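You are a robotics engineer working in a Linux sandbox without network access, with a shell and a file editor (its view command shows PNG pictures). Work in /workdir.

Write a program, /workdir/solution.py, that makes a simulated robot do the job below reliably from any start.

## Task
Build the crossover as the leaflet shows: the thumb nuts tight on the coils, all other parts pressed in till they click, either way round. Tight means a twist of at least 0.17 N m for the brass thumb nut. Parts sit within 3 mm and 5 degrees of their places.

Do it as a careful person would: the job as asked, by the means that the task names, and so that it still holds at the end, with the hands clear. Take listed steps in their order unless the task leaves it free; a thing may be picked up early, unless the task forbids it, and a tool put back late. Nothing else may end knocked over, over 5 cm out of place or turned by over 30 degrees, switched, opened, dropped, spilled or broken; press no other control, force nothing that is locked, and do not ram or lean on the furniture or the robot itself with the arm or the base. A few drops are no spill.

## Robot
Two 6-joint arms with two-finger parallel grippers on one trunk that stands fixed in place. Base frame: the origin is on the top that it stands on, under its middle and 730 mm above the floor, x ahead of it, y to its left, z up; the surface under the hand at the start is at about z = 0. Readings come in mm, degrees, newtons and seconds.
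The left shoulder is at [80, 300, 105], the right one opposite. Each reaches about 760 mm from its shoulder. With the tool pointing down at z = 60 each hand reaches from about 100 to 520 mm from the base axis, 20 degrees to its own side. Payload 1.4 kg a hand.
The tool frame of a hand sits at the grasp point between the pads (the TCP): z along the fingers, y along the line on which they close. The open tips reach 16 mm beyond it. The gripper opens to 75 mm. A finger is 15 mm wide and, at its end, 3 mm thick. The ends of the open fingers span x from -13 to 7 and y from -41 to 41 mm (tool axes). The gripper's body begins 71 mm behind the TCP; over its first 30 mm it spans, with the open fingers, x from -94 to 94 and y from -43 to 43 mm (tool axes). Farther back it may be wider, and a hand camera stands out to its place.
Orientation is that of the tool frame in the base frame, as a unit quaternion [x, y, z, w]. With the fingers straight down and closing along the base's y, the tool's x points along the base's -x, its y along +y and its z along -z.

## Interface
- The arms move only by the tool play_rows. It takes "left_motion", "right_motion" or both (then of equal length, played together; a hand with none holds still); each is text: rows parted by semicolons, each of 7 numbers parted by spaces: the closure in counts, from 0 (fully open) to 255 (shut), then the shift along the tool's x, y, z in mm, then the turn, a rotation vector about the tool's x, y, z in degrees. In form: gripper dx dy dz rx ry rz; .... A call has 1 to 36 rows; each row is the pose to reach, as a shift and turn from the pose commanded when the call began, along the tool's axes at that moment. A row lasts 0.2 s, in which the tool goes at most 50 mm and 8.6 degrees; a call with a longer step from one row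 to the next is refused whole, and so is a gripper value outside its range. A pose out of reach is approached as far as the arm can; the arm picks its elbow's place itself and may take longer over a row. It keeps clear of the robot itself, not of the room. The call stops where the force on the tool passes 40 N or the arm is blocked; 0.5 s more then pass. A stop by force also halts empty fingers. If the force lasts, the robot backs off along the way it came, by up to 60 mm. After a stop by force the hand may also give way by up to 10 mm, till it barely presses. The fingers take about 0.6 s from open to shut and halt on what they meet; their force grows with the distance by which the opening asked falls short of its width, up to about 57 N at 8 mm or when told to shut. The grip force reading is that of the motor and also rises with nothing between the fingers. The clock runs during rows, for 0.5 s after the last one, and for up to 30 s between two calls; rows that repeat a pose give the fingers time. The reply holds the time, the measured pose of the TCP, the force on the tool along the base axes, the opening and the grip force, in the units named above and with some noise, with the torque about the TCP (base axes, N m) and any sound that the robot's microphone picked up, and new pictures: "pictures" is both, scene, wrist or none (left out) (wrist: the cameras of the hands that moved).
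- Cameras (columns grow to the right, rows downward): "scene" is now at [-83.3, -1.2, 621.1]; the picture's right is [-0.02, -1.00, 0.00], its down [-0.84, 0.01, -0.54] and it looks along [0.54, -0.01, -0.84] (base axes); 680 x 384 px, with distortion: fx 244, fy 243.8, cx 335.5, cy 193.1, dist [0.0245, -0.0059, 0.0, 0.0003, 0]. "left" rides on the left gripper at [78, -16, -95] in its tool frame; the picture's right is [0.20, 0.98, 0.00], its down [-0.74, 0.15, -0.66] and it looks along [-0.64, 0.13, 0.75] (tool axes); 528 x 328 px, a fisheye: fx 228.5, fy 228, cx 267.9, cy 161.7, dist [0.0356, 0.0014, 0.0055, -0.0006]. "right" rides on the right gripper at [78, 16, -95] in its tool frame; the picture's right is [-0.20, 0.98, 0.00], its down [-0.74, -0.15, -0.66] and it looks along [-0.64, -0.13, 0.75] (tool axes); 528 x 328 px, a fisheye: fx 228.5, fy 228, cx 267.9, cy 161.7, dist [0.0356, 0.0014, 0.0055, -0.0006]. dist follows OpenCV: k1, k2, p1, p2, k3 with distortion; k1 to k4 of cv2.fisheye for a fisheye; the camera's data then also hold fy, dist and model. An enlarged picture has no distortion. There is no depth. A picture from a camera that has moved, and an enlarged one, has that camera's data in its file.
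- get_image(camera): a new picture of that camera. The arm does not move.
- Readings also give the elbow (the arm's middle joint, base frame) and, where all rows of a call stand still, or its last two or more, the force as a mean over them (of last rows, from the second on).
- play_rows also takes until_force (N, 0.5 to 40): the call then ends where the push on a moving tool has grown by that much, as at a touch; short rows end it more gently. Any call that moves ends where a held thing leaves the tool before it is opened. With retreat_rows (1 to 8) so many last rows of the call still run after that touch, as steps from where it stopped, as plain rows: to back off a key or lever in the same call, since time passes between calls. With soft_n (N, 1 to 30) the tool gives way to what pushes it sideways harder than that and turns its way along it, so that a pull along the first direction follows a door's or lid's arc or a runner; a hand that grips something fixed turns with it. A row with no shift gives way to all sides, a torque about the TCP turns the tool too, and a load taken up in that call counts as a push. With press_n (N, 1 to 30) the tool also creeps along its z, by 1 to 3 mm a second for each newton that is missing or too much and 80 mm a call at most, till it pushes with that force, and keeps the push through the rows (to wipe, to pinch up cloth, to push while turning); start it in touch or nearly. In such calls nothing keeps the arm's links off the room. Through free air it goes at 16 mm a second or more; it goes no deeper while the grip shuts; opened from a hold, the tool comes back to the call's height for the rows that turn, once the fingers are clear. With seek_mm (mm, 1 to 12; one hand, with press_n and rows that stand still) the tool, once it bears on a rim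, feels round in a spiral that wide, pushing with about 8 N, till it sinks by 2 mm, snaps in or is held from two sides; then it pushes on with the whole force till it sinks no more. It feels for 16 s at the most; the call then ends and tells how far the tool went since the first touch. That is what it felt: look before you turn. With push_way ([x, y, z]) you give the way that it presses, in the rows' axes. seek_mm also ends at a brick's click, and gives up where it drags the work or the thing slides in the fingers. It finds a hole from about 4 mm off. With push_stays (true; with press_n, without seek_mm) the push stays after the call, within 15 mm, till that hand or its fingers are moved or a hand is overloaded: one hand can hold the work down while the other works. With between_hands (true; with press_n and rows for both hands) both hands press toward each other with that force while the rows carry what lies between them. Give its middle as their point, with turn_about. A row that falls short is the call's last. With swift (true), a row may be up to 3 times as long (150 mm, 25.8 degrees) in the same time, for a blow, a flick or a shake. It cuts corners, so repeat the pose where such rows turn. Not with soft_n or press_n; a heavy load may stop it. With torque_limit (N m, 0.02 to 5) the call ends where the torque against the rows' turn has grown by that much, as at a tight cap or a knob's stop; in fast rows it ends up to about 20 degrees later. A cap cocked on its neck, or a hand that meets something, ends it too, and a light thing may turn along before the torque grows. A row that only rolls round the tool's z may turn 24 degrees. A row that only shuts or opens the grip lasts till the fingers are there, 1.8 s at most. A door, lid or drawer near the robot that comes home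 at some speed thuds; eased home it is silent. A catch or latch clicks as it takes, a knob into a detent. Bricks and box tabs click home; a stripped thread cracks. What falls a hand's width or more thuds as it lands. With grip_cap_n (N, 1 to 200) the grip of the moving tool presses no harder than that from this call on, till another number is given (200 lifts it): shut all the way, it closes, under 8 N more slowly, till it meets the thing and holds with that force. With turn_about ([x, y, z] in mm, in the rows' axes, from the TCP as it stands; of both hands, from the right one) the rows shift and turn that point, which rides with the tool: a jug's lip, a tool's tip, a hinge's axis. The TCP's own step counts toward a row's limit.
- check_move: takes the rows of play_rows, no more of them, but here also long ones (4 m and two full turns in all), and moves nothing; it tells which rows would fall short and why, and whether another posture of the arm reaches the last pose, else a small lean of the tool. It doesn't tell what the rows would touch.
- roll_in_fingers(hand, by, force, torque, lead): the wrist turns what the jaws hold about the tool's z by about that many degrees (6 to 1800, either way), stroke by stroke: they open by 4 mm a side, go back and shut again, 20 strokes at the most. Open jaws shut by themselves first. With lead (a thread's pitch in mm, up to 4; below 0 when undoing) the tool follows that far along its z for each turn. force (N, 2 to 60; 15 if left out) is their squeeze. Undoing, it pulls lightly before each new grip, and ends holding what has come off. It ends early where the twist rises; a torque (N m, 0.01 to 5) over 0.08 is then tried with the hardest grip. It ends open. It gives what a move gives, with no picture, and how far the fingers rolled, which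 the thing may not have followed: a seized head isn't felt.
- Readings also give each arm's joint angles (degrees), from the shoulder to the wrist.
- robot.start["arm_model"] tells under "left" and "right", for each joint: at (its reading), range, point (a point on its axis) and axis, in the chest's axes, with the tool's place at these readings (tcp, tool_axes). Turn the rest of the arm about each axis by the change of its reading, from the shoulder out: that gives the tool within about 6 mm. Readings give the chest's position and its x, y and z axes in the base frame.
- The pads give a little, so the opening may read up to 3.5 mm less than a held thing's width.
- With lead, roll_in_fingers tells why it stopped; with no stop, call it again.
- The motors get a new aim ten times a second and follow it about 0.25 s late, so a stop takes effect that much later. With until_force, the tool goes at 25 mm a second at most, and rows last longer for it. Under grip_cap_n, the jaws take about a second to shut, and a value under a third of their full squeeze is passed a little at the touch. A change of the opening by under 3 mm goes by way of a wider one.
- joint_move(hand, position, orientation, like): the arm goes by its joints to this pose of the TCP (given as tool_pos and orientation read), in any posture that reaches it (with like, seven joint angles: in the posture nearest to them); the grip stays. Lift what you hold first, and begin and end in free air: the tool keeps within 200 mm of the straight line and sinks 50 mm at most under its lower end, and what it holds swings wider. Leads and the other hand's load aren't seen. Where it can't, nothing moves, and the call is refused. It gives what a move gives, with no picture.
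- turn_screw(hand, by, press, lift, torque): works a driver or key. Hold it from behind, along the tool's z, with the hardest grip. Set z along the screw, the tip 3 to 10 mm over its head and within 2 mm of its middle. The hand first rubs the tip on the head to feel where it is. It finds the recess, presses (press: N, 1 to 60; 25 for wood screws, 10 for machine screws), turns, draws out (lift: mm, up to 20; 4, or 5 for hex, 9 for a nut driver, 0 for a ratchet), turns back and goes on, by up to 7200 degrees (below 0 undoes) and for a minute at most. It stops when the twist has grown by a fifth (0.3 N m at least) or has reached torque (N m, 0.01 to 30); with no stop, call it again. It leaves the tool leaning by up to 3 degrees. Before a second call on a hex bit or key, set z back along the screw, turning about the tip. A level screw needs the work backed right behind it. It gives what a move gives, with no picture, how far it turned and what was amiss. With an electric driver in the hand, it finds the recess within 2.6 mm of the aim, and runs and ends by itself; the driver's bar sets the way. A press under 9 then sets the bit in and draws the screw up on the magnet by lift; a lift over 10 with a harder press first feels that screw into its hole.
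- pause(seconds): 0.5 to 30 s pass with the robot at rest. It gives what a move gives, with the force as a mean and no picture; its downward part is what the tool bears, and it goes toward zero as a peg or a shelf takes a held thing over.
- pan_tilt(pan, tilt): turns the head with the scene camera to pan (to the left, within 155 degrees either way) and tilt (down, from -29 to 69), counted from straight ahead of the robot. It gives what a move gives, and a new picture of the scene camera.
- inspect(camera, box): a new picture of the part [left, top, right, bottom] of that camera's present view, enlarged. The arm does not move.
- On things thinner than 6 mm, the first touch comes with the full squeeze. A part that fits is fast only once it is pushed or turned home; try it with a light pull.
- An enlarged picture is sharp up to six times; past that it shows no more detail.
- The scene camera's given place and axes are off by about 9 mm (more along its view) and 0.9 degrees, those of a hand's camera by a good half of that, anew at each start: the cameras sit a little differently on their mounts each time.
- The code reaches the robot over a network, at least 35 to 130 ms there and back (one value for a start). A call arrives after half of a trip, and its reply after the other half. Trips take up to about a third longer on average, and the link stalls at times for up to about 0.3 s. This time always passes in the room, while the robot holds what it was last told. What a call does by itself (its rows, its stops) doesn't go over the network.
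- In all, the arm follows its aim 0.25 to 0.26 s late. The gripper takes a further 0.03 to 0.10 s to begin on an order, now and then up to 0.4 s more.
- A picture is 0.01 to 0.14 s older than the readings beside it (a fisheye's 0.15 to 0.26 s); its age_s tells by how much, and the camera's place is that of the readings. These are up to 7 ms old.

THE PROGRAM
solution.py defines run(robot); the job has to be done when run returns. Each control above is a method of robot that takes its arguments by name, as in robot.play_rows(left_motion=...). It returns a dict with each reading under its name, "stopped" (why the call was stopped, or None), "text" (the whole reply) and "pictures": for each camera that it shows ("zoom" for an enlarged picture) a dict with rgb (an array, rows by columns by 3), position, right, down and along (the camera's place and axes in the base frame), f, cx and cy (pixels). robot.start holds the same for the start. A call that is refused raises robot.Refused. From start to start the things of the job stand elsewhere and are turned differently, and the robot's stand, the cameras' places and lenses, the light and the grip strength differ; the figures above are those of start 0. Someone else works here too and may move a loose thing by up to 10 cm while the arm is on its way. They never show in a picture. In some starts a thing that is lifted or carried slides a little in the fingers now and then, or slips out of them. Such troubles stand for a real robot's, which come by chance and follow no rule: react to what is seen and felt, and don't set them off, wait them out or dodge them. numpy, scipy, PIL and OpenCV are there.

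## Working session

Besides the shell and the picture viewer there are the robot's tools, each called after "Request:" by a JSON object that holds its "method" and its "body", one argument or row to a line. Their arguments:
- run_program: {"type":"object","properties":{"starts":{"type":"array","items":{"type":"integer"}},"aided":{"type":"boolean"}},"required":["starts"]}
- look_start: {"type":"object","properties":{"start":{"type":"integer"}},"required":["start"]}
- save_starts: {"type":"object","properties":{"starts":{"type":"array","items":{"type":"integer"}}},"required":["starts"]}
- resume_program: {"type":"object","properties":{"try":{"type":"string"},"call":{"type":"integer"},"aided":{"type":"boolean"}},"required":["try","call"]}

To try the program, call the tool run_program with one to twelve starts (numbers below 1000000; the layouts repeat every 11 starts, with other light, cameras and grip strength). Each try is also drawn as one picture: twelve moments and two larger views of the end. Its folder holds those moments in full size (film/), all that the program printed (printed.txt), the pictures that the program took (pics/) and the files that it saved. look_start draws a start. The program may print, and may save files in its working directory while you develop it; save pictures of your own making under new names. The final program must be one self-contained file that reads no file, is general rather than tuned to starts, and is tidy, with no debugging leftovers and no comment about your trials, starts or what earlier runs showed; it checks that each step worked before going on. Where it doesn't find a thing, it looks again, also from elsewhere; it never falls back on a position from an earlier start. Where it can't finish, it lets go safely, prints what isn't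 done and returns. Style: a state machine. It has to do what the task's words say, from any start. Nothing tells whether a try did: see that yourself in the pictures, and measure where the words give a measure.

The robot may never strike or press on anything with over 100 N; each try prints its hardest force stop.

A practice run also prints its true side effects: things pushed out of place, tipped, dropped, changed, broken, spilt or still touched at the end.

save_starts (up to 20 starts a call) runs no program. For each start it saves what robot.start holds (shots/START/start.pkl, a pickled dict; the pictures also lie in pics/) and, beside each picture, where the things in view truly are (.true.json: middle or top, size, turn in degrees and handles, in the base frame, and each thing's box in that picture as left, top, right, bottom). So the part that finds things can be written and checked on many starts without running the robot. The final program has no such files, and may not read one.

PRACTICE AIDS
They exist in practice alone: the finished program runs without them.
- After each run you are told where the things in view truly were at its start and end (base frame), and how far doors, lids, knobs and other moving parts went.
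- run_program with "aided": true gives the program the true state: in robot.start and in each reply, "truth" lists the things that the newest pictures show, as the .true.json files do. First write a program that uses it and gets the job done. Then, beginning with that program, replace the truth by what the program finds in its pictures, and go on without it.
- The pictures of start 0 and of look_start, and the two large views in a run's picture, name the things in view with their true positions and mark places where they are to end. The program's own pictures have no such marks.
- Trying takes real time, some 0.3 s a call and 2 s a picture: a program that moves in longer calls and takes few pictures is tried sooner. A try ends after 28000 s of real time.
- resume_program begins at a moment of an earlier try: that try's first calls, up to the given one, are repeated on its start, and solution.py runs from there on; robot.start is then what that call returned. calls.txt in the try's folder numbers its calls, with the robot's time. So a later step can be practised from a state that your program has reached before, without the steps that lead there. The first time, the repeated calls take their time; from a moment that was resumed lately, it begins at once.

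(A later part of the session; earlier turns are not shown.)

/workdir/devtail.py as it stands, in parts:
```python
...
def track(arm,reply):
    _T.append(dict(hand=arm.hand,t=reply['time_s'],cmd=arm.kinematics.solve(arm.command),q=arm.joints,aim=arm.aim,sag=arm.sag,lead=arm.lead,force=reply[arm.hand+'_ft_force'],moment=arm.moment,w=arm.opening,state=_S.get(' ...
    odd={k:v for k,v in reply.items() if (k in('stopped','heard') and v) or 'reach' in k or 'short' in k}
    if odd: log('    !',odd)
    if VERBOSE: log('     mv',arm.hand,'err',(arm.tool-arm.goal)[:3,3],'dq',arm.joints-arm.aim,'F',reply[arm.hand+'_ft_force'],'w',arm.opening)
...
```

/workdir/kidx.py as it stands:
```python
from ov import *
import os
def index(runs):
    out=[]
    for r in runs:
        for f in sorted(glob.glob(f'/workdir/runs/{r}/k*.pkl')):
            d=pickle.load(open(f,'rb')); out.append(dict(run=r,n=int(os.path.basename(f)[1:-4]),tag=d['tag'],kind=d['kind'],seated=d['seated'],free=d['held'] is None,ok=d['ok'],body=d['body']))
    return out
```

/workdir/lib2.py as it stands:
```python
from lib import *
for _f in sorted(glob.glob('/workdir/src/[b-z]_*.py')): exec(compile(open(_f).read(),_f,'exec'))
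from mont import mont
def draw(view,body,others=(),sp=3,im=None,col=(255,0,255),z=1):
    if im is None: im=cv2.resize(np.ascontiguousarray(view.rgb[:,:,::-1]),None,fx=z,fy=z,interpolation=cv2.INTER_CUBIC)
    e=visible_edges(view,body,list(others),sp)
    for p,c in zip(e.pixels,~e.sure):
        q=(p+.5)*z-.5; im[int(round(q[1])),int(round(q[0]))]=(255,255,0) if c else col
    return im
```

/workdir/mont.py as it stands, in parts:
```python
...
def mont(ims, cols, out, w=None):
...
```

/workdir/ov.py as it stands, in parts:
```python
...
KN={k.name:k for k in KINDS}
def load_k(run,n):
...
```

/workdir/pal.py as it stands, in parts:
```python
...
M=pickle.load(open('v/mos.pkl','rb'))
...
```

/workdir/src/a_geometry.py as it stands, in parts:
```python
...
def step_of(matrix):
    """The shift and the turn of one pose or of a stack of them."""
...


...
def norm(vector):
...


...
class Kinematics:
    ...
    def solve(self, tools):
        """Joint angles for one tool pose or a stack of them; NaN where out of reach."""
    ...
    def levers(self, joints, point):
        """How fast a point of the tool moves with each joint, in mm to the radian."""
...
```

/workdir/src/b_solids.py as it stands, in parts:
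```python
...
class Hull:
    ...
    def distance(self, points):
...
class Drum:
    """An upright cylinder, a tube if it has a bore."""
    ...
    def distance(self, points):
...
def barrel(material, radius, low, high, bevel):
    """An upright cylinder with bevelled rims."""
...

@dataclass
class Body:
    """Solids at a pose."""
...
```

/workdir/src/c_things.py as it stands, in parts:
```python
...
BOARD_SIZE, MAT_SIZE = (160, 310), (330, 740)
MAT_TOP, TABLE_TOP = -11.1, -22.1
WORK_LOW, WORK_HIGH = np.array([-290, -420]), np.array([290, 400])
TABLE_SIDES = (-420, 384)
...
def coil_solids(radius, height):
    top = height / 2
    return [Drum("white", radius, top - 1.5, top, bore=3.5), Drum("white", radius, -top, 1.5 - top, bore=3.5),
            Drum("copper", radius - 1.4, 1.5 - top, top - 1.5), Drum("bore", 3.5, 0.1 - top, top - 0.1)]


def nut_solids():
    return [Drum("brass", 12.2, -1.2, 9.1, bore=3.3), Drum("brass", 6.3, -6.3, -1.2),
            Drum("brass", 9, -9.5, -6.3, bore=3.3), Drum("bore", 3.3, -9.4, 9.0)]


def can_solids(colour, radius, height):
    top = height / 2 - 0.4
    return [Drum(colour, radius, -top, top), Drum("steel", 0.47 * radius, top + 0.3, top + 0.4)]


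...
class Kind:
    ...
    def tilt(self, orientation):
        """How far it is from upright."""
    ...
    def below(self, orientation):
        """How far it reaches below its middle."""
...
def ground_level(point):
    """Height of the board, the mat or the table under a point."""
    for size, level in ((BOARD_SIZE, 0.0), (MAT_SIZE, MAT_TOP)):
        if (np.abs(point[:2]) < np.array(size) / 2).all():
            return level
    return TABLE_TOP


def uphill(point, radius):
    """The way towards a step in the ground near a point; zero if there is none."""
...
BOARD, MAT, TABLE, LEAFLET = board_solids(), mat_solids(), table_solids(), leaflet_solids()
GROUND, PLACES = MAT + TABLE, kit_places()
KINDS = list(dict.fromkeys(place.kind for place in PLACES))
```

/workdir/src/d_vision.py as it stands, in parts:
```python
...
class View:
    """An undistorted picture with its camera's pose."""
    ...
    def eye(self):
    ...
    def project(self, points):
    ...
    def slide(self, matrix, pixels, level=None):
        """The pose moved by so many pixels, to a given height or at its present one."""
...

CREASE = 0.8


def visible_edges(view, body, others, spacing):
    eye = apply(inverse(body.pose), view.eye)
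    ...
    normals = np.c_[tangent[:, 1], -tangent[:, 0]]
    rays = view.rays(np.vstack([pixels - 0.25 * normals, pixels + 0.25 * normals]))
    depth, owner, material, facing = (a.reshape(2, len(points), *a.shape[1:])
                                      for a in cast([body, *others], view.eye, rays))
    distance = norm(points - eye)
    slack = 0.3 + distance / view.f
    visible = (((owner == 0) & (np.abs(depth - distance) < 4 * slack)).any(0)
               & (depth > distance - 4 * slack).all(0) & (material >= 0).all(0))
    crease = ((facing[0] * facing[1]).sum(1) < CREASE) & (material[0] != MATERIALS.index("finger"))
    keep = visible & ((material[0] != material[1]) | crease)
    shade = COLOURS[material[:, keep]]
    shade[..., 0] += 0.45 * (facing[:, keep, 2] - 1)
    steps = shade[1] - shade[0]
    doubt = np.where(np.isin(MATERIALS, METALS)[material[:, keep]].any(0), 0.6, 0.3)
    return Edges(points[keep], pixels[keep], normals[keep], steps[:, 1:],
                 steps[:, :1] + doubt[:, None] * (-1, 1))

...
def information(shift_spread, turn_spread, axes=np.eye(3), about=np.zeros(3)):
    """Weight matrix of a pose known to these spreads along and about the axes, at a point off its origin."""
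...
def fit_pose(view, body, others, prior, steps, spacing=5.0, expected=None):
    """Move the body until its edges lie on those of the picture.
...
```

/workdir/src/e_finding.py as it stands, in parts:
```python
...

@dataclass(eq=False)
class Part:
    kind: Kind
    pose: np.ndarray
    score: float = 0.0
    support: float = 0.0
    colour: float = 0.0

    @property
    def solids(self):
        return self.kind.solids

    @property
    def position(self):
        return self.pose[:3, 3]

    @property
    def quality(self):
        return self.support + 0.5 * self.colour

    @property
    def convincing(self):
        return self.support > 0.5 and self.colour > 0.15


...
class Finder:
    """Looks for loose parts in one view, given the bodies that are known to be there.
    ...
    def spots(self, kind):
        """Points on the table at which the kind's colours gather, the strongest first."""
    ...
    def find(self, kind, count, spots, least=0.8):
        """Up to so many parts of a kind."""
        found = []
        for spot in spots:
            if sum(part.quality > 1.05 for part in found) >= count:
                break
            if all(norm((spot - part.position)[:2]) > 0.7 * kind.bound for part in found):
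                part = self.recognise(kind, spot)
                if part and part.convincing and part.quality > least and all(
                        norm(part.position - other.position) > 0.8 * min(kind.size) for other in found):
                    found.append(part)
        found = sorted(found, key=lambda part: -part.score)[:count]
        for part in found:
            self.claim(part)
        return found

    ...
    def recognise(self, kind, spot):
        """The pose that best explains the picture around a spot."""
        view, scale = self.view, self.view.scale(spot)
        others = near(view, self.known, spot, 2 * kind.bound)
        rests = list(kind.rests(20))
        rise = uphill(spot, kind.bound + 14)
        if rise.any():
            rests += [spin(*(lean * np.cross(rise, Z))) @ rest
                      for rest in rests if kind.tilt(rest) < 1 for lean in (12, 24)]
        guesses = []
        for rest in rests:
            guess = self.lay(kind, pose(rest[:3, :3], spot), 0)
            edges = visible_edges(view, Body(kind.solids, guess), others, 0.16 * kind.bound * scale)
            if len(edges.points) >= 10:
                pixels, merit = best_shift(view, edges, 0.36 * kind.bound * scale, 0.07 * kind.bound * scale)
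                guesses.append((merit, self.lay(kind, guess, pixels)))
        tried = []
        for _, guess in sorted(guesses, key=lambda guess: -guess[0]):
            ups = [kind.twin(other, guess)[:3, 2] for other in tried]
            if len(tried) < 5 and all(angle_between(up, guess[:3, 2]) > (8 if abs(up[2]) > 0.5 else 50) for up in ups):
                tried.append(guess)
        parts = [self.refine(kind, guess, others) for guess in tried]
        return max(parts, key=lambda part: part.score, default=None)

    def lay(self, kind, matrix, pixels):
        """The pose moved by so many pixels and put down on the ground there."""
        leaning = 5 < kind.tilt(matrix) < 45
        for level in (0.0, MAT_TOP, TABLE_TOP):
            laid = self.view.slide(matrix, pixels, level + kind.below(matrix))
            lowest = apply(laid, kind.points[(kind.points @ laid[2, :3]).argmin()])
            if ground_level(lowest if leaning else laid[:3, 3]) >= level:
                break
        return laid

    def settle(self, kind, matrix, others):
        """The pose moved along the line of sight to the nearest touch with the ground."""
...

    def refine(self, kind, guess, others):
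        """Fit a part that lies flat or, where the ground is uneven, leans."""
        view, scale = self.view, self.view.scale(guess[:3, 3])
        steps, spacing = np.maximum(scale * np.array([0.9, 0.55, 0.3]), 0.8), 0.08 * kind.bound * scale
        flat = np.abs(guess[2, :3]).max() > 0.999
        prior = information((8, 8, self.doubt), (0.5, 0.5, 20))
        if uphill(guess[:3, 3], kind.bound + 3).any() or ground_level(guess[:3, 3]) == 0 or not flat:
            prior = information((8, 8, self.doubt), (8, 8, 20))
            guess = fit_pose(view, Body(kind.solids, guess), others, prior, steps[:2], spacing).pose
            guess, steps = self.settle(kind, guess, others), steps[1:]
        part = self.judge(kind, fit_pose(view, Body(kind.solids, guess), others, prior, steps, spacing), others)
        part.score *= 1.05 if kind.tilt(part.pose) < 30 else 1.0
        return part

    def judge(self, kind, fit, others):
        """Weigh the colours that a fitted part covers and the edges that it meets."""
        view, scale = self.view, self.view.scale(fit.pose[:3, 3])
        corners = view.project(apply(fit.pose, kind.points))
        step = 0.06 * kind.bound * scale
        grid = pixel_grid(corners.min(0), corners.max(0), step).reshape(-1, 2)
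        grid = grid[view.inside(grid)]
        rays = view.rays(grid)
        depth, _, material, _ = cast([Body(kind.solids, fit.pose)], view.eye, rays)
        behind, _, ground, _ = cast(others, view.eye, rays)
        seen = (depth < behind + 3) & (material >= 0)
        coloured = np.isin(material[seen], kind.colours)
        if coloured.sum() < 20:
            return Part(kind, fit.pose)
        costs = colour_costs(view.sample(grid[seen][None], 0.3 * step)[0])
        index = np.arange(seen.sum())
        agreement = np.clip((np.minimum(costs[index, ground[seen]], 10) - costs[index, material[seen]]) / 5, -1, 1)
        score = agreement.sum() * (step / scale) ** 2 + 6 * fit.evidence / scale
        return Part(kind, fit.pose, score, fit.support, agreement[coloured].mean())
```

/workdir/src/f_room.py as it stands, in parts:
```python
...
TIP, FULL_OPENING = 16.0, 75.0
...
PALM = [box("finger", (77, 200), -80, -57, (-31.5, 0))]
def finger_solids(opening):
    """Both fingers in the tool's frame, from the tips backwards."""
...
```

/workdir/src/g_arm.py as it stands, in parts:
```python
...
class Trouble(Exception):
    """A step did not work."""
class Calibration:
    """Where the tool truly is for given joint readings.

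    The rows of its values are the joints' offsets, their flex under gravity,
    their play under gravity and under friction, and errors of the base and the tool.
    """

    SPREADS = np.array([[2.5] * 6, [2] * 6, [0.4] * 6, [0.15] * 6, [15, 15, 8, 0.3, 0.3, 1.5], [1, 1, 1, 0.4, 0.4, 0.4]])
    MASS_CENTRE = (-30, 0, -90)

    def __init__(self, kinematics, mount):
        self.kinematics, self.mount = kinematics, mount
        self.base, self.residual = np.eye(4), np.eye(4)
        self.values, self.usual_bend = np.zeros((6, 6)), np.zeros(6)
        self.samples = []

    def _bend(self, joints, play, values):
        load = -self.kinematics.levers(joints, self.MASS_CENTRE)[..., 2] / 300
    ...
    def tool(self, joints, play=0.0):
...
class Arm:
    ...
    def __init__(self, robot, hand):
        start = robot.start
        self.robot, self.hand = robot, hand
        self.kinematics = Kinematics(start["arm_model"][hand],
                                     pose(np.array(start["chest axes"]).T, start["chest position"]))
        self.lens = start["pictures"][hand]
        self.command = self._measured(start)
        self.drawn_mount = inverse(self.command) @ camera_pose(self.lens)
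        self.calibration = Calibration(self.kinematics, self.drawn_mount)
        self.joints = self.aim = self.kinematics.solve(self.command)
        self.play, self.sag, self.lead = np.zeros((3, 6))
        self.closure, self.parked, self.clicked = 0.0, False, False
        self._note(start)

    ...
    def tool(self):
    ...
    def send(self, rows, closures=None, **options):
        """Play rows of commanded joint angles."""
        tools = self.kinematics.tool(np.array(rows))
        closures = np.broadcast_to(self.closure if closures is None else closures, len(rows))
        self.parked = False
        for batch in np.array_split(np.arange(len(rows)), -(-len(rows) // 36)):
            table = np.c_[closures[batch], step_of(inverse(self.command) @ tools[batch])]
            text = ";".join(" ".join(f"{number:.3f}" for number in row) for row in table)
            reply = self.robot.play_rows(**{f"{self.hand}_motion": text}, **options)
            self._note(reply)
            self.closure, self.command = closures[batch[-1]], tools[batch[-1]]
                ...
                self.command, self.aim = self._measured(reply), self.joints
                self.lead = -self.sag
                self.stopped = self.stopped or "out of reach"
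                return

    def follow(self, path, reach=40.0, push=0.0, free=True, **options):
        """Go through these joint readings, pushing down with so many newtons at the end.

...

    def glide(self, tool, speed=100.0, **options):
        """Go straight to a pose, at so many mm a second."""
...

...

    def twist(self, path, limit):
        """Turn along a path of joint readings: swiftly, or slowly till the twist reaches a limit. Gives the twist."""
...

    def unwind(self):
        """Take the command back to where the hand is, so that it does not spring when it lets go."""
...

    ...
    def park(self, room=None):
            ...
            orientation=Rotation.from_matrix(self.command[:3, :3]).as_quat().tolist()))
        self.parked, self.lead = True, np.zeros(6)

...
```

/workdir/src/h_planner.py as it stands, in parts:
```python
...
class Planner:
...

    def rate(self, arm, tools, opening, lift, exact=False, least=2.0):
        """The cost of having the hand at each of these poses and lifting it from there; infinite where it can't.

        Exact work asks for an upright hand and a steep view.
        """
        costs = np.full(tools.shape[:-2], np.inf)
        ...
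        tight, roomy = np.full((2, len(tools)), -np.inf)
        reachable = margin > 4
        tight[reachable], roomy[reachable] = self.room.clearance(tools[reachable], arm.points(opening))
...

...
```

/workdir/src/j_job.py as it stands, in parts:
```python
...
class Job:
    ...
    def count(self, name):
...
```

View /workdir/v/m_can.png

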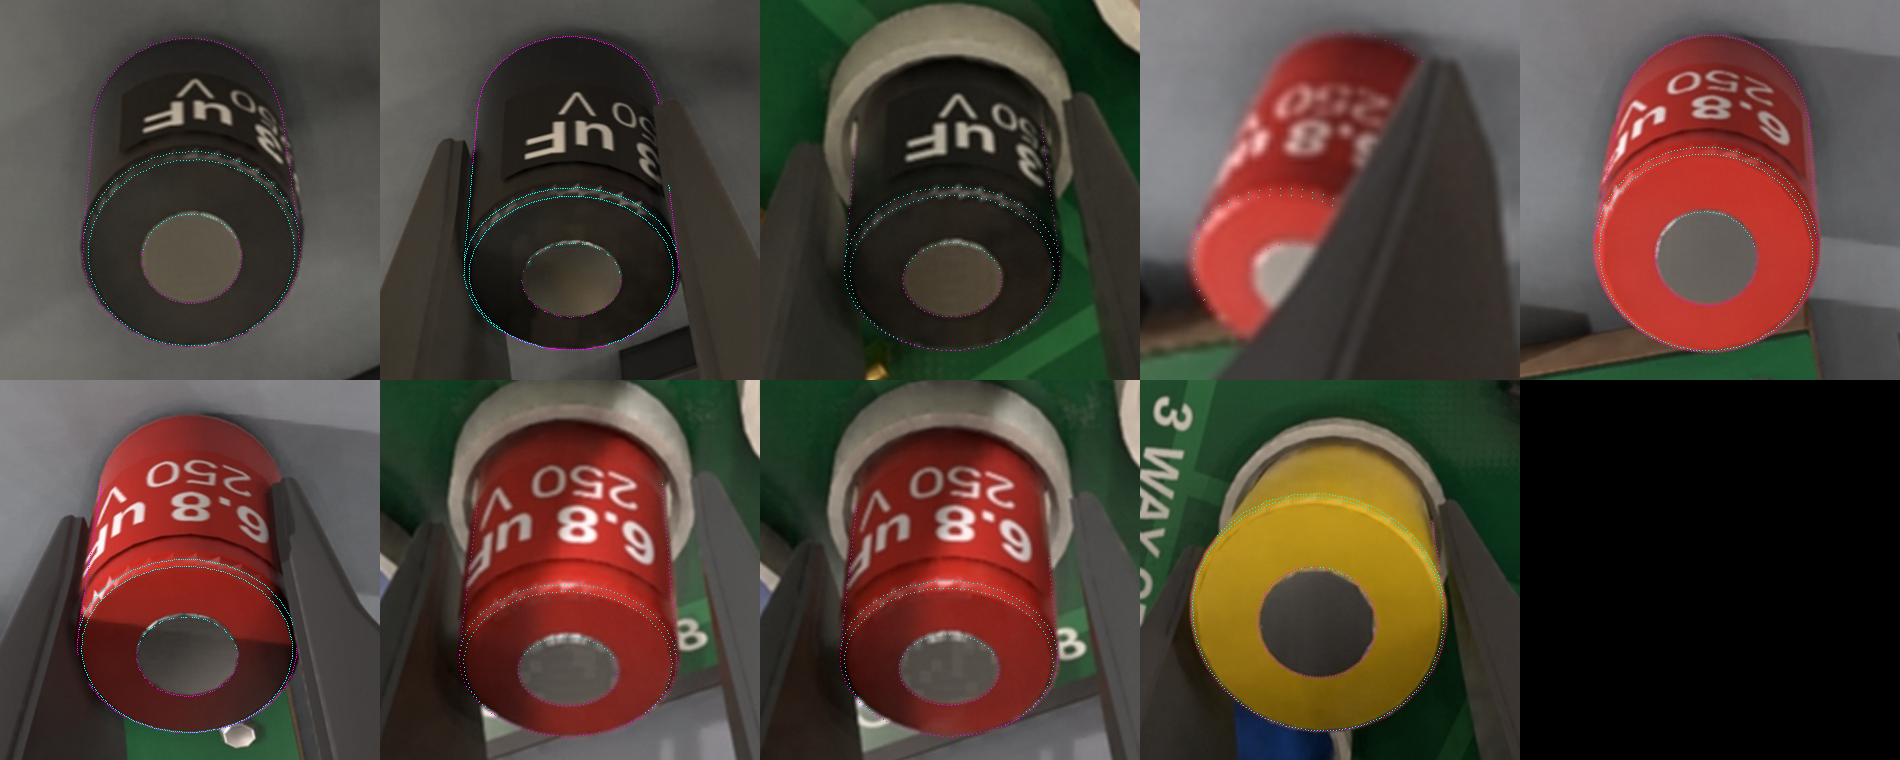

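```bash
cd /workdir; export OMP_NUM_THREADS=1; python - <<'E'
def sub(f,a,b):
    s=open(f).read(); assert s.count(a)==1,(f,a,s.count(a)); open(f,'w').write(s.replace(a,b))
sub('src/c_things.py','''    top = height / 2 - 0.4
    return [Drum(colour, radius, -top, top), Drum("steel", 0.47 * radius, top + 0.3, top + 0.4)]''','''    top = height / 2
    return [barrel(colour, radius + 0.35, -top, top - 0.35, 0.55), Drum("steel", 0.47 * radius, top + 0.1, top + 0.2)]''')
sub('src/c_things.py','''    return [Drum("brass", 12.2, -1.2, 9.1, bore=3.3), Drum("brass", 6.3, -6.3, -1.2),
            Drum("brass", 9, -9.5, -6.3, bore=3.3), Drum("bore", 3.3, -9.4, 9.0)]''','''    return [Drum("brass", 12.15, -1.4, 9.1, bore=3.3), Drum("brass", 6.3, -6.8, -1.4),
            Drum("brass", 8.85, -9.5, -6.8, bore=3.3), Drum("bore", 3.3, -9.4, 9.0)]''')
sub('src/d_vision.py','CREASE = 0.8\n\n\n','')
sub('src/d_vision.py','< CREASE)','< 0.8)')
s=open('src/e_finding.py').read()
a=s.index('    def refine(self'); b=s.index('    def judge(self')
s=s[:a]+'''    def refine(self, kind, guess, others):
        """Fits of a part as it would lie flat on each level of the ground or, where that is uneven, lean."""
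        view, scale = self.view, self.view.scale(guess[:3, 3])
        steps, spacing = np.maximum(scale * np.array([0.9, 0.55, 0.3]), 0.8), 0.08 * kind.bound * scale

        def fit(start, sway, steps):
            prior = information((8, 8, self.doubt), (sway, sway, 20))
            return fit_pose(view, Body(kind.solids, start), others, prior, steps, spacing)

        parts, flat = [], np.abs(guess[2, :3]).max() > 0.999
        for level in LEVELS if flat else ():
            laid = view.slide(guess, 0, level + kind.below(guess))
            if level in (ground_level(laid[:3, 3] + 3 * way) for way in (X, -X, Y, -Y)):
                parts.append(self.judge(kind, fit(laid, 0.1, steps), others))
                parts[-1].score *= 1.06
        if not parts or uphill(guess[:3, 3], kind.bound + 3).any() or ground_level(guess[:3, 3]) == 0:
            leaning = self.settle(kind, fit(guess, 8, steps[:2]).pose, others)
            parts.append(self.judge(kind, fit(leaning, 8, steps[1:]), others))
        return parts

'''+s[b:]
s=s.replace('''        parts = [self.refine(kind, guess, others) for guess in tried]
        return max(parts, key=lambda part: part.score, default=None)''','''        parts = [part for guess in tried for part in self.refine(kind, guess, others)]
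        return max(parts, key=lambda part: part.score * (1.05 if kind.tilt(part.pose) < 30 else 1.0), default=None)''')
s=s.replace("for level in (0.0, MAT_TOP, TABLE_TOP):","for level in LEVELS:")
open('src/e_finding.py','w').write(s)
sub('src/c_things.py','MAT_TOP, TABLE_TOP = -11.1, -22.1\n','LEVELS = BOARD_TOP, MAT_TOP, TABLE_TOP = 0.0, -11.1, -22.1\n')
sub('src/c_things.py','((BOARD_SIZE, 0.0), (MAT_SIZE, MAT_TOP))','((BOARD_SIZE, BOARD_TOP), (MAT_SIZE, MAT_TOP))')
sub('src/e_finding.py','ground_level(guess[:3, 3]) == 0:','ground_level(guess[:3, 3]) == BOARD_TOP:')
E
cat > tlook.py <<'E'
from kidx import *
import json
RUNS=[r for r in sorted(os.listdir('runs')) if r[:3] in sys.argv[1:]]
for i in index(RUNS):
    if i['tag']!='look' or i['body'] is None: continue
    d=load_k(i['run'],i['n']); v=d['view']; k=KN[i['kind']]; b=i['body']; pt=b[:3,3]
    sc=[*d['fixed'],*d['P'],Body(finger_solids(d['arm'][2])+PALM,d['tool'])]
    t=time.time(); F=Finder(v,sc,pt,1.5); sp=F.spots(k); f=F.find(k,1,sp[norm((sp-pt)[:,:2])<k.bound+26][:3])
    if not f: print(i['run'],i['n'],k.name,'NONE'); continue
    p=f[0]; g=F.settle(k,p.pose,d['fixed'])
    print(i['run'],i['n'],k.name[:8],p.position.round(1),'old',(pt-p.position).round(1),'tilt',round(k.tilt(b),1),round(k.tilt(p.pose),1),'cue',round((p.pose-g)[2,3],1),'sup',round(p.support,2),round(p.colour,2),round(time.time()-t,1))
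E
python tlook.py 021 024 > /tmp/look.txt & python tdet.py; wait; cat /tmp/look.txt
```

```text
== 11 leaf 0.85 [207.57 -58.36] time 1.0 14.6 15 min sup/col 0.72 0.43
   tried 18 false [('large c', 0.34, 0.21), ('medium ', 0.43, 0.03), ('large c', 0.21, -0.23)]
== 12 leaf 0.85 [211.35 -14.03] time 0.9 13.3 15 min sup/col 0.64 0.51
   tried 16 false [('medium ', 0.47, 0.26)]
   thumb nut [533.0, 432.0, 11.0] [ 2.6  1.7 -0.6] tilt 9 0 dyaw 0 sup 0.64 col 0.89
== 13 leaf 0.76 [203.49 -11.67] time 0.9 9.7 15 min sup/col 0.68 0.57
   tried 18 false [('large c', 0.39, 0.14), ('medium ', 0.3, 0.07), ('large c', 0.21, -0.46)]
== 14 leaf 0.94 [205.62  46.83] time 0.8 8.4 15 min sup/col 0.67 0.82
   tried 17 false [('medium ', 0.62, 0.11), ('large c', 0.37, 0.21)]
== 15 leaf 0.72 [201.39 -47.77] time 0.6 8.9 15 min sup/col 0.66 0.57
   tried 16 false [('medium ', 0.39, 0.23)]
== 16 leaf 0.86 [206.83 -44.29] time 0.7 8.3 15 min sup/col 0.68 0.64
   tried 15 false []
== 17 leaf 0.92 [197.33  36.65] time 0.6 7.9 15 min sup/col 0.65 0.57
   tried 17 false [('medium ', 0.65, 0.17), ('resisto', 0.19, 0.5)]
   resistor [547.0, -172.0, 9.0] [ 0.5 -0.6  0.4] tilt 180 0 dyaw 0 sup 0.72 col 0.57
== 18 leaf 0.71 [206.98 -14.97] time 0.6 10.9 15 min sup/col 0.7 0.29
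   tried 26 false [('black c', 0.39, 0.95), ('black c', 0.39, 0.95), ('black c', 0.3, 0.97)]
== 19 leaf 0.81 [207.26   9.34] time 0.6 15.2 15 min sup/col 0.55 0.57
   tried 28 false [('fuse', 0.6, 0.69), ('resisto', 0.42, 0.94), ('resisto', 0.67, 0.14)]
   large coil [536.0, 355.0, 23.0] [-3.1 -1.6  3.7] tilt 16 16 dyaw 0 sup 0.87 col 0.77
   thumb nut [181.0, 39.0, 11.0] [-0.7 -0.9 -0.6] tilt 9 0 dyaw 0 sup 0.78 col 0.94
   resistor [568.0, -192.0, 9.0] [ 0.2 -0.2  0.4] tilt 0 0 dyaw 0 sup 0.6 col 0.57
  MISSED orange blade fuse [549.0, -265.0, 5.0] 90 (array([510.79, 358.27,  23.81]), np.float64(0.5525606487937698), np.float64(0.9641727885754591))
== 20 leaf 0.97 [195.77  69.1 ] time 0.7 9.3 15 min sup/col 0.69 0.75
   tried 17 false [('large c', 0.71, 0.32), ('large c', 0.29, -0.17)]
== 21 leaf 0.91 [195.43 -25.28] time 0.8 9.4 15 min sup/col 0.63 0.74
   tried 16 false [('medium ', 0.72, 0.19)]
   resistor [187.0, -53.0, 18.0] [-0.2 -0.4 -1.7] tilt 25 16 dyaw -1 sup 0.96 col 0.96
021_start3 15 resistor [  15.3 -266.    -2.2] old [-0.   0.2 -0.5] tilt 0.4 0.1 cue 0.2 sup 0.97 0.85 0.6
021_start3 29 terminal [-149.6  -77.4   -0.8] old [-0.1 -0.1 -0.1] tilt 0.3 0.1 cue 0.2 sup 0.95 0.99 1.9
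021_start5 16 fuse [  88.6 -297.9   -0.1] old [ 4.1 -1.9 -5.4] tilt 0.5 0.0 cue -0.2 sup 0.97 1.0 0.6
021_start9 15 large co [-124.1  261.8    4.7] old [ 0.3 -0.1 -0.3] tilt 0.5 0.6 cue 0.4 sup 0.97 0.94 1.1
024_start0 16 small co [-160.9  242.9    1.5] old [-0.2  0.3  0.5] tilt 0.6 0.1 cue 1.4 sup 0.96 0.89 1.1
024_start0 19 small co [-99.8 299.3   0.4] old [0. 0. 0.] tilt 0.9 0.2 cue 0.4 sup 0.89 0.94 0.5
024_start0 22 small co [-101.8  298.3    1.3] old [ 0.  -0.  -0.1] tilt 0.4 0.1 cue 1.2 sup 0.98 0.93 0.4
024_start0 25 small co [-100.8  299.     1.5] old [ 0.   0.  -0.3] tilt 0.1 0.0 cue 1.5 sup 0.98 0.98 0.5
024_start0 37 thumb nu [-17.5 329.3   0.6] old [ 0.3 -0.2 -1.6] tilt 2.0 0.1 cue 2.1 sup 0.7 0.99 0.7
024_start0 58 terminal [  37.7 -314.5   -1.1] old [ 1.3 -0.3 -2.5] tilt 0.2 0.0 cue -0.2 sup 0.95 1.0 1.1
024_start0 76 fuse [-162.2 -295.8    1.8] old [-0.5 -0.6 -2.2] tilt 5.6 0.4 cue 1.7 sup 0.92 1.0 1.5
024_start0 77 fuse [-161.9 -294.1    1.8] old [0.7 1.1 2.3] tilt 37.6 0.0 cue 1.8 sup 0.78 1.0 1.4
024_start0 82 fuse [  62.3 -238.7   -0.2] old [-0.9  3.7 -5.9] tilt 2.9 0.1 cue -0.2 sup 0.94 1.0 0.9
024_start3 16 resistor [  15.5 -266.9   -3.3] old [-3.6  2.6  4.8] tilt 2.8 0.1 cue -0.9 sup 0.98 0.87 0.6
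024_start3 30 terminal [-137.7 -193.4   -0.2] old [ 0.1  0.  -0.1] tilt 0.7 0.1 cue 0.7 sup 0.96 1.0 1.5
024_start3 40 fuse [  49.3 -216.5   -0.5] old [ 3.6 -0.8 -5.8] tilt 1.4 0.1 cue -0.4 sup 0.97 1.0 0.8
024_start3 71 fuse [  61.4 -230.9   -0.2] old [ 0.4  3.1 -4.5] tilt 2.5 0.0 cue -0.2 sup 0.98 1.0 0.9
024_start3 76 fuse [  59.5 -225.     0.2] old [ 4.1 -0.8 -5.9] tilt 0.6 0.0 cue 0.2 sup 0.95 1.0 0.9
024_start3 107 fuse [  63.  -229.    -0.2] old [ 0.5  3.3 -4.7] tilt 2.1 0.0 cue -0.2 sup 0.98 1.0 0.8
024_start3 112 fuse [  61.  -242.6   -5.8] old [ 0.3  1.3 -0.9] tilt 89.6 90.0 cue 0.2 sup 0.98 0.99 1.0
024_start3 115 fuse [-126.7 -211.8   -0.6] old [-0.7 -1.9 -8. ] tilt 1.2 0.1 cue -0.5 sup 0.95 1.0 0.9
024_start3 146 fuse [  59.8 -228.9    0.7] old [-0.4 -0.8 -4.7] tilt 1.0 0.0 cue 0.7 sup 0.96 1.0 0.9
024_start3 177 fuse [  61.2 -229.1   -0.6] old [-1.1  3.8 -5.7] tilt 1.6 0.1 cue -0.6 sup 0.97 1.0 0.9
024_start3 208 fuse [  61.8 -230.7    0.6] old [ 3.6 -0.9 -5.7] tilt 2.2 0.1 cue 0.6 sup 0.95 1.0 0.9
024_start3 239 fuse [  61.7 -231.8    0.5] old [ 0.6  3.8 -5.6] tilt 1.9 0.0 cue 0.4 sup 0.98 1.0 0.9
024_start5 16 resistor [  35.4 -216.6   -3.1] old [ 0.1 -1.5 -3.2] tilt 0.6 0.1 cue -0.7 sup 0.98 0.84 0.6
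024_start5 26 terminal [-182.8   73.2  -10.6] old [-1.  -0.   2.9] tilt 20.4 18.4 cue -3.4 sup 0.71 0.92 1.6
024_start5 38 fuse [  88.9 -297.5    0.4] old [ 3.7 -1.7 -5.6] tilt 0.8 0.0 cue 0.4 sup 0.98 1.0 0.7
024_start5 58 black ca [-178.  -184.8   -5.1] old [ 3.2 -1.9  5.4] tilt 4.6 0.1 cue 1.8 sup 0.76 0.51 1.0
024_start5 89 black ca [-129.1  -50.2    4.9] old [ 0.1 -0.2 -0.5] tilt 0.5 0.1 cue 0.9 sup 0.88 0.71 0.6
024_start9 16 large co [-123.7  261.8    4.3] old [ 0.1 -0.1 -0.2] tilt 0.3 0.1 cue 0.2 sup 0.93 0.95 1.1
024_start9 32 thumb nu [ 32.9 278.9   0. ] old [ 0.7 -0.5 -1.8] tilt 0.8 0.0 cue 1.6 sup 0.79 1.0 0.6
024_start9 57 red capa [-194.1  -41.1  -10.2] old [1.  0.1 1.4] tilt 88.9 90.0 cue -0.4 sup 0.95 0.99 0.8
024_start9 60 red capa [-126.6   19.4    2.9] old [-0.6 -0.6  0.8] tilt 90.2 90.0 cue 1.6 sup 0.96 0.97 0.7
024_start9 64 red capa [ -71.1 -177.3    4.3] old [-1.5 -1.7  3.2] tilt 2.2 0.2 cue -2.2 sup 0.85 0.98 1.4
024_start9 65 red capa [ -72.4 -179.9    6.8] old [-0.1 -0.4  0.8] tilt 0.1 0.1 cue 0.2 sup 0.97 0.99 1.0
024_start9 85 yellow c [ 122.9 -389.7   -1.4] old [-0.6 -0.2  0.2] tilt 1.2 0.0 cue -1.9 sup 0.91 1.0 1.1
```

```bash
cd /workdir; export OMP_NUM_THREADS=1; cat > ta.py <<'E'
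from pal import *
d=M[19]; v=View(d['pic'],d['pose']); oth=[Body(BOARD,np.eye(4)),Body(GROUND,np.eye(4)),Body(LEAFLET,d['leaflet'])]
F=Finder(v,oth,np.zeros(3),0.1); KN={k.name:k for k in KINDS}; k=KN['fuse']
sp=F.spots(k); print(sp[:9])
_r=Finder.refine; ALL=[]
def ref(s,k,g,o):
    r=_r(s,k,g,o); ALL.extend(r); return r
Finder.refine=ref
pt=np.array([549-357,-265-65,-17.]); s=sp[norm((sp-pt)[:,:2]).argmin()]
p=F.recognise(k,s); ims=[]
for p in sorted(ALL,key=lambda p:-p.score)[:6]:
    print(step_of(p.pose).round(),round(k.tilt(p.pose)),round(p.score),round(p.support,2),round(p.colour,2))
    im=draw(v,p,oth,1,z=6); ims.append(cv2.getRectSubPix(im,(360,360),tuple(float(round(x))+.5 for x in v.project(pt)*6)))
mont(ims,3,'v/m.png'); print([t for t in d['truth'] if 'fuse' in t['name']])
E
python ta.py
```

```text
[[ 179.16 -329.46   -0.1 ]
 [ 160.13  301.86   -0.1 ]
 [ -87.33  344.47   -0.1 ]
 [ -15.52  278.79   -0.1 ]
 [ 176.26  263.05   -0.1 ]]
[ 193. -331.  -17.   84.   37.   37.] 90 634 0.6 0.69
[ 187. -328.   -8.  -19.  -29.   58.] 33 283 0.48 0.35
[ 186. -328.   -8.  -20.  -28.   57.] 33 271 0.47 0.35
[ 194. -332.  -11.    0.   -0.   50.] 0 168 0.61 0.04
[ 192. -334.  -17.   86.  -32.  -32.] 90 -554 0.12 -0.15
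[{'name': 'orange blade fuse', 'centre': [549.0, -265.0, 5.0], 'size': [28.0, 10.0, 22.0], 'yaw': -132.0, 'tilt': 90, 'foot_top_z': [0.0, 10.0]}]
```

View /workdir/v/m.png

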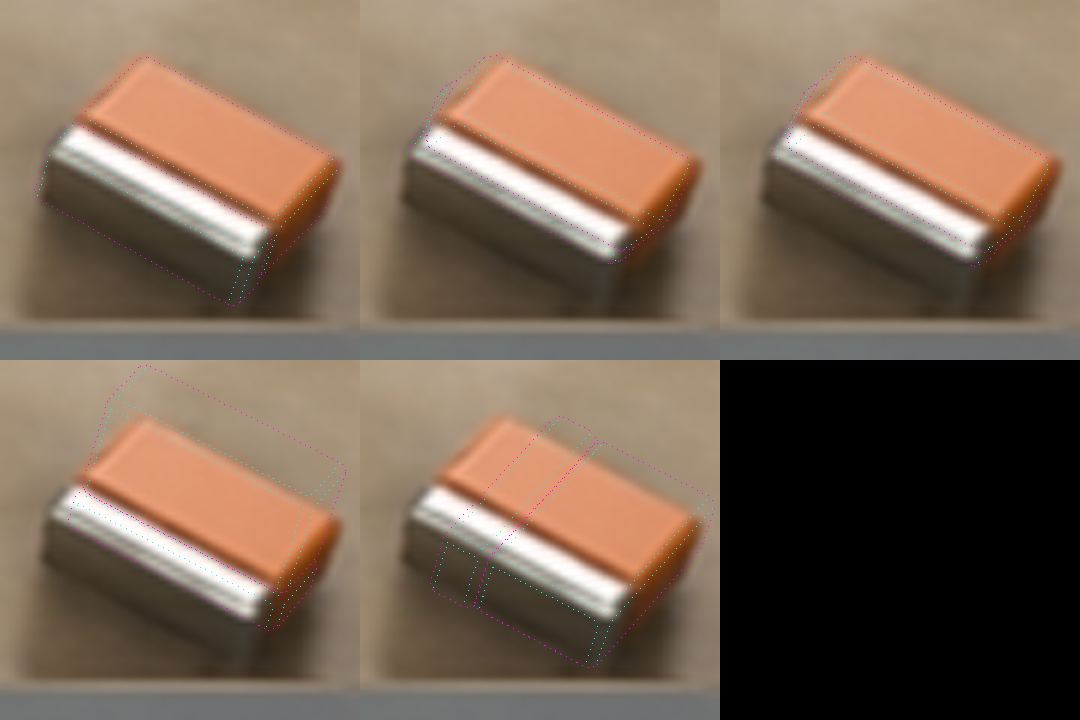

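```bash
cd /workdir; export OMP_NUM_THREADS=1; cat > edit.py <<'E'
def sub(f,a,b):
    f='/workdir/src/'+f; s=open(f).read(); assert s.count(a)==1,(f,a,s.count(a)); open(f,'w').write(s.replace(a,b))
def between(f,a,b,new):
    f='/workdir/src/'+f; s=open(f).read(); assert s.count(a)==1,(a,s.count(a)); i=s.index(a); j=s.index(b,i); open(f,'w').write(s[:i]+new+s[j:])
E
python - <<'E'
from edit import *
between('e_finding.py','@dataclass(eq=False)\nclass Part:','    @property\n    def position','''class Part(Body):
    """A part at a pose, with measures of how well a picture bears that out."""

    def __init__(self, kind, matrix, score=0.0, support=0.0, colour=0.0):
        super().__init__(kind.solids, matrix)
        self.kind, self.score, self.support, self.colour = kind, score, support, colour

''')
sub('b_solids.py','@dataclass\nclass Body:','@dataclass(eq=False)\nclass Body:')
sub('e_finding.py','''                if part and part.convincing and part.quality > least and all(
                        norm(part.position - other.position) > 0.8 * min(kind.size) for other in found):
''','''                if part and part.convincing and part.quality > least and all(
                        other.distance(part.position) > 2 for other in self.known + found if isinstance(other, Part)):
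''')
# arm
between('g_arm.py','    def follow(self','    def glide(self','''    def follow(self, path, push=0.0, free=True):
        """Go through these joint readings, then push down with so many newtons.

        In free air, a share of what is left of the way is taken as sag and made up for from then on.
        """
        path = np.array(path)
        if np.isnan(path).any():
            raise Trouble("a pose is out of reach")
        path = np.clip(path, self.kinematics.low + 1, self.kinematics.high - 1)
        way = path[-1] - self.joints
        lead = self.sag + np.clip(0.8 * way, -self.FRICTION, self.FRICTION)
        load = np.degrees(-self.kinematics.levers(path[-1], (0, 0, TIP))[:, 2] / 1000 / self.STIFFNESS)
        forces = np.linspace(0, push, int(np.ceil(push / 3)) + 1)[1:, None]
        rows = self.rows([self.kinematics.solve(self.command), *(path + lead), *(path[-1] + lead + forces * load)])
        self.aim = path[-1]
        self.send(rows + rows[-1:])
        if self.stopped:
            raise Trouble(f"the {self.hand} arm was stopped: {self.stopped}")
        if free and not push:
            gain = np.interp(np.abs(way).max(), (3, 15), (0.4, 0.7))
            self.sag = np.clip(self.sag + gain * np.clip(self.aim - self.joints, -2, 2), -3, 3)

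''')
sub('g_arm.py','''        tools = self.kinematics.tool(np.array(rows))
        closures''','''        tools = self.kinematics.tool(np.clip(rows, self.kinematics.low + 0.2, self.kinematics.high - 0.2))
        closures''')
sub('g_arm.py','''                self.lead = -self.sag
''','')
sub('g_arm.py','self.play, self.sag, self.lead = np.zeros((3, 6))','self.play, self.sag = np.zeros((2, 6))')
sub('g_arm.py','self.parked, self.lead = True, np.zeros(6)','self.parked = True')
between('g_arm.py','    def twist(self','    def unwind','''    def twist(self, path, limit=None):
        """Turn along a path of joint readings: swiftly, or slowly till the twist reaches a limit."""
        rows = path + self.sag
        if limit:
            self.send([*rows, rows[-1]], torque_limit=limit)
        else:
            self.send([*rows[1:-1:2], rows[-1], rows[-1]], swift=True)
        if not self.stopped:
            self.aim = path[-1]

''')
sub('g_arm.py','''    MASS_CENTRE = (-30, 0, -90)
''','''    MASS_CENTRE = (-30, 0, -90)
''')
# planner
sub('h_planner.py','def rate(self, arm, tools, opening, lift, exact=False, least=2.0):','def rate(self, arm, tools, opening, lift, exact=False, least=2.0, spare=6.0):')
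sub('h_planner.py','reachable = margin > 4','reachable = margin > spare')
sub('h_planner.py','''        Exact work asks for an upright hand and a steep view.
''','''        Exact work asks for an upright hand and a steep view. least is the clearance that the hand needs,
        spare the angle that its joints must keep from their limits.
''')
E
sed -i 's/,lead=arm.lead//' devtail.py
python - <<'E'
import pickle,glob,numpy as np
np.set_printoptions(precision=2,suppress=True,linewidth=200)
V=[]
for f in sorted(glob.glob('/workdir/runs/02[1-4]*/calib.pkl')):
    for h,s,v,b,m in pickle.load(open(f,'rb')):
        if len(s)>=7: V.append((f,h,v))
print([(f[14:24],h) for f,h,v in V if h=='left'])
for hand in('left','right'):
    A=np.array([v for f,h,v in V if h==hand and '024' in f]); print(hand,len(A)); print(np.c_[A.mean(0),A.std(0)])
E
```

```text
[('021_start0', 'left'), ('021_start3', 'left'), ('021_start5', 'left'), ('021_start9', 'left'), ('024_start0', 'left'), ('024_start3', 'left'), ('024_start5', 'left'), ('024_start9', 'left')]
left 4
[[ 0.01  0.09 -0.57 -1.43 -0.86  0.88  0.66  0.32  0.47  0.97  1.13  1.91]
 [-0.    0.64  0.14  0.9  -0.52  0.11  0.    0.11  0.56  0.28  0.38  0.04]
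 [ 0.    0.   -0.01  0.1   0.3   0.13  0.    0.01  0.01  0.02  0.08  0.04]
 [-0.1  -0.05  0.03  0.01 -0.02 -0.03  0.02  0.09  0.04  0.04  0.02  0.04]
 [-8.03  8.97 -1.52  0.15 -0.72  0.48  7.86  4.44  1.3   0.05  0.12  0.19]
 [-0.7   0.08  0.23 -0.08 -1.16 -0.03  0.08  0.04  0.33  0.05  0.05  0.04]]
right 4
[[ 0.35 -0.46 -0.14  0.63  0.63  0.6   0.49  0.21  0.54  0.81  1.24  1.02]
 [ 0.    0.53  0.23 -0.1   1.2   0.02  0.    0.07  0.45  0.42  0.59  0.04]
 [ 0.   -0.01 -0.    0.1   0.12  0.02  0.    0.01  0.01  0.09  0.13  0.04]
 [-0.09  0.    0.05 -0.01 -0.01 -0.08  0.02  0.04  0.03  0.03  0.05  0.04]
 [ 1.83  4.94 -1.85 -0.04 -0.35  0.27  4.58  4.87  0.54  0.04  0.09  0.1 ]
 [-0.95 -0.05  0.15  0.23 -1.01  0.02  0.15  0.14  0.41  0.07  0.08  0.03]]
```

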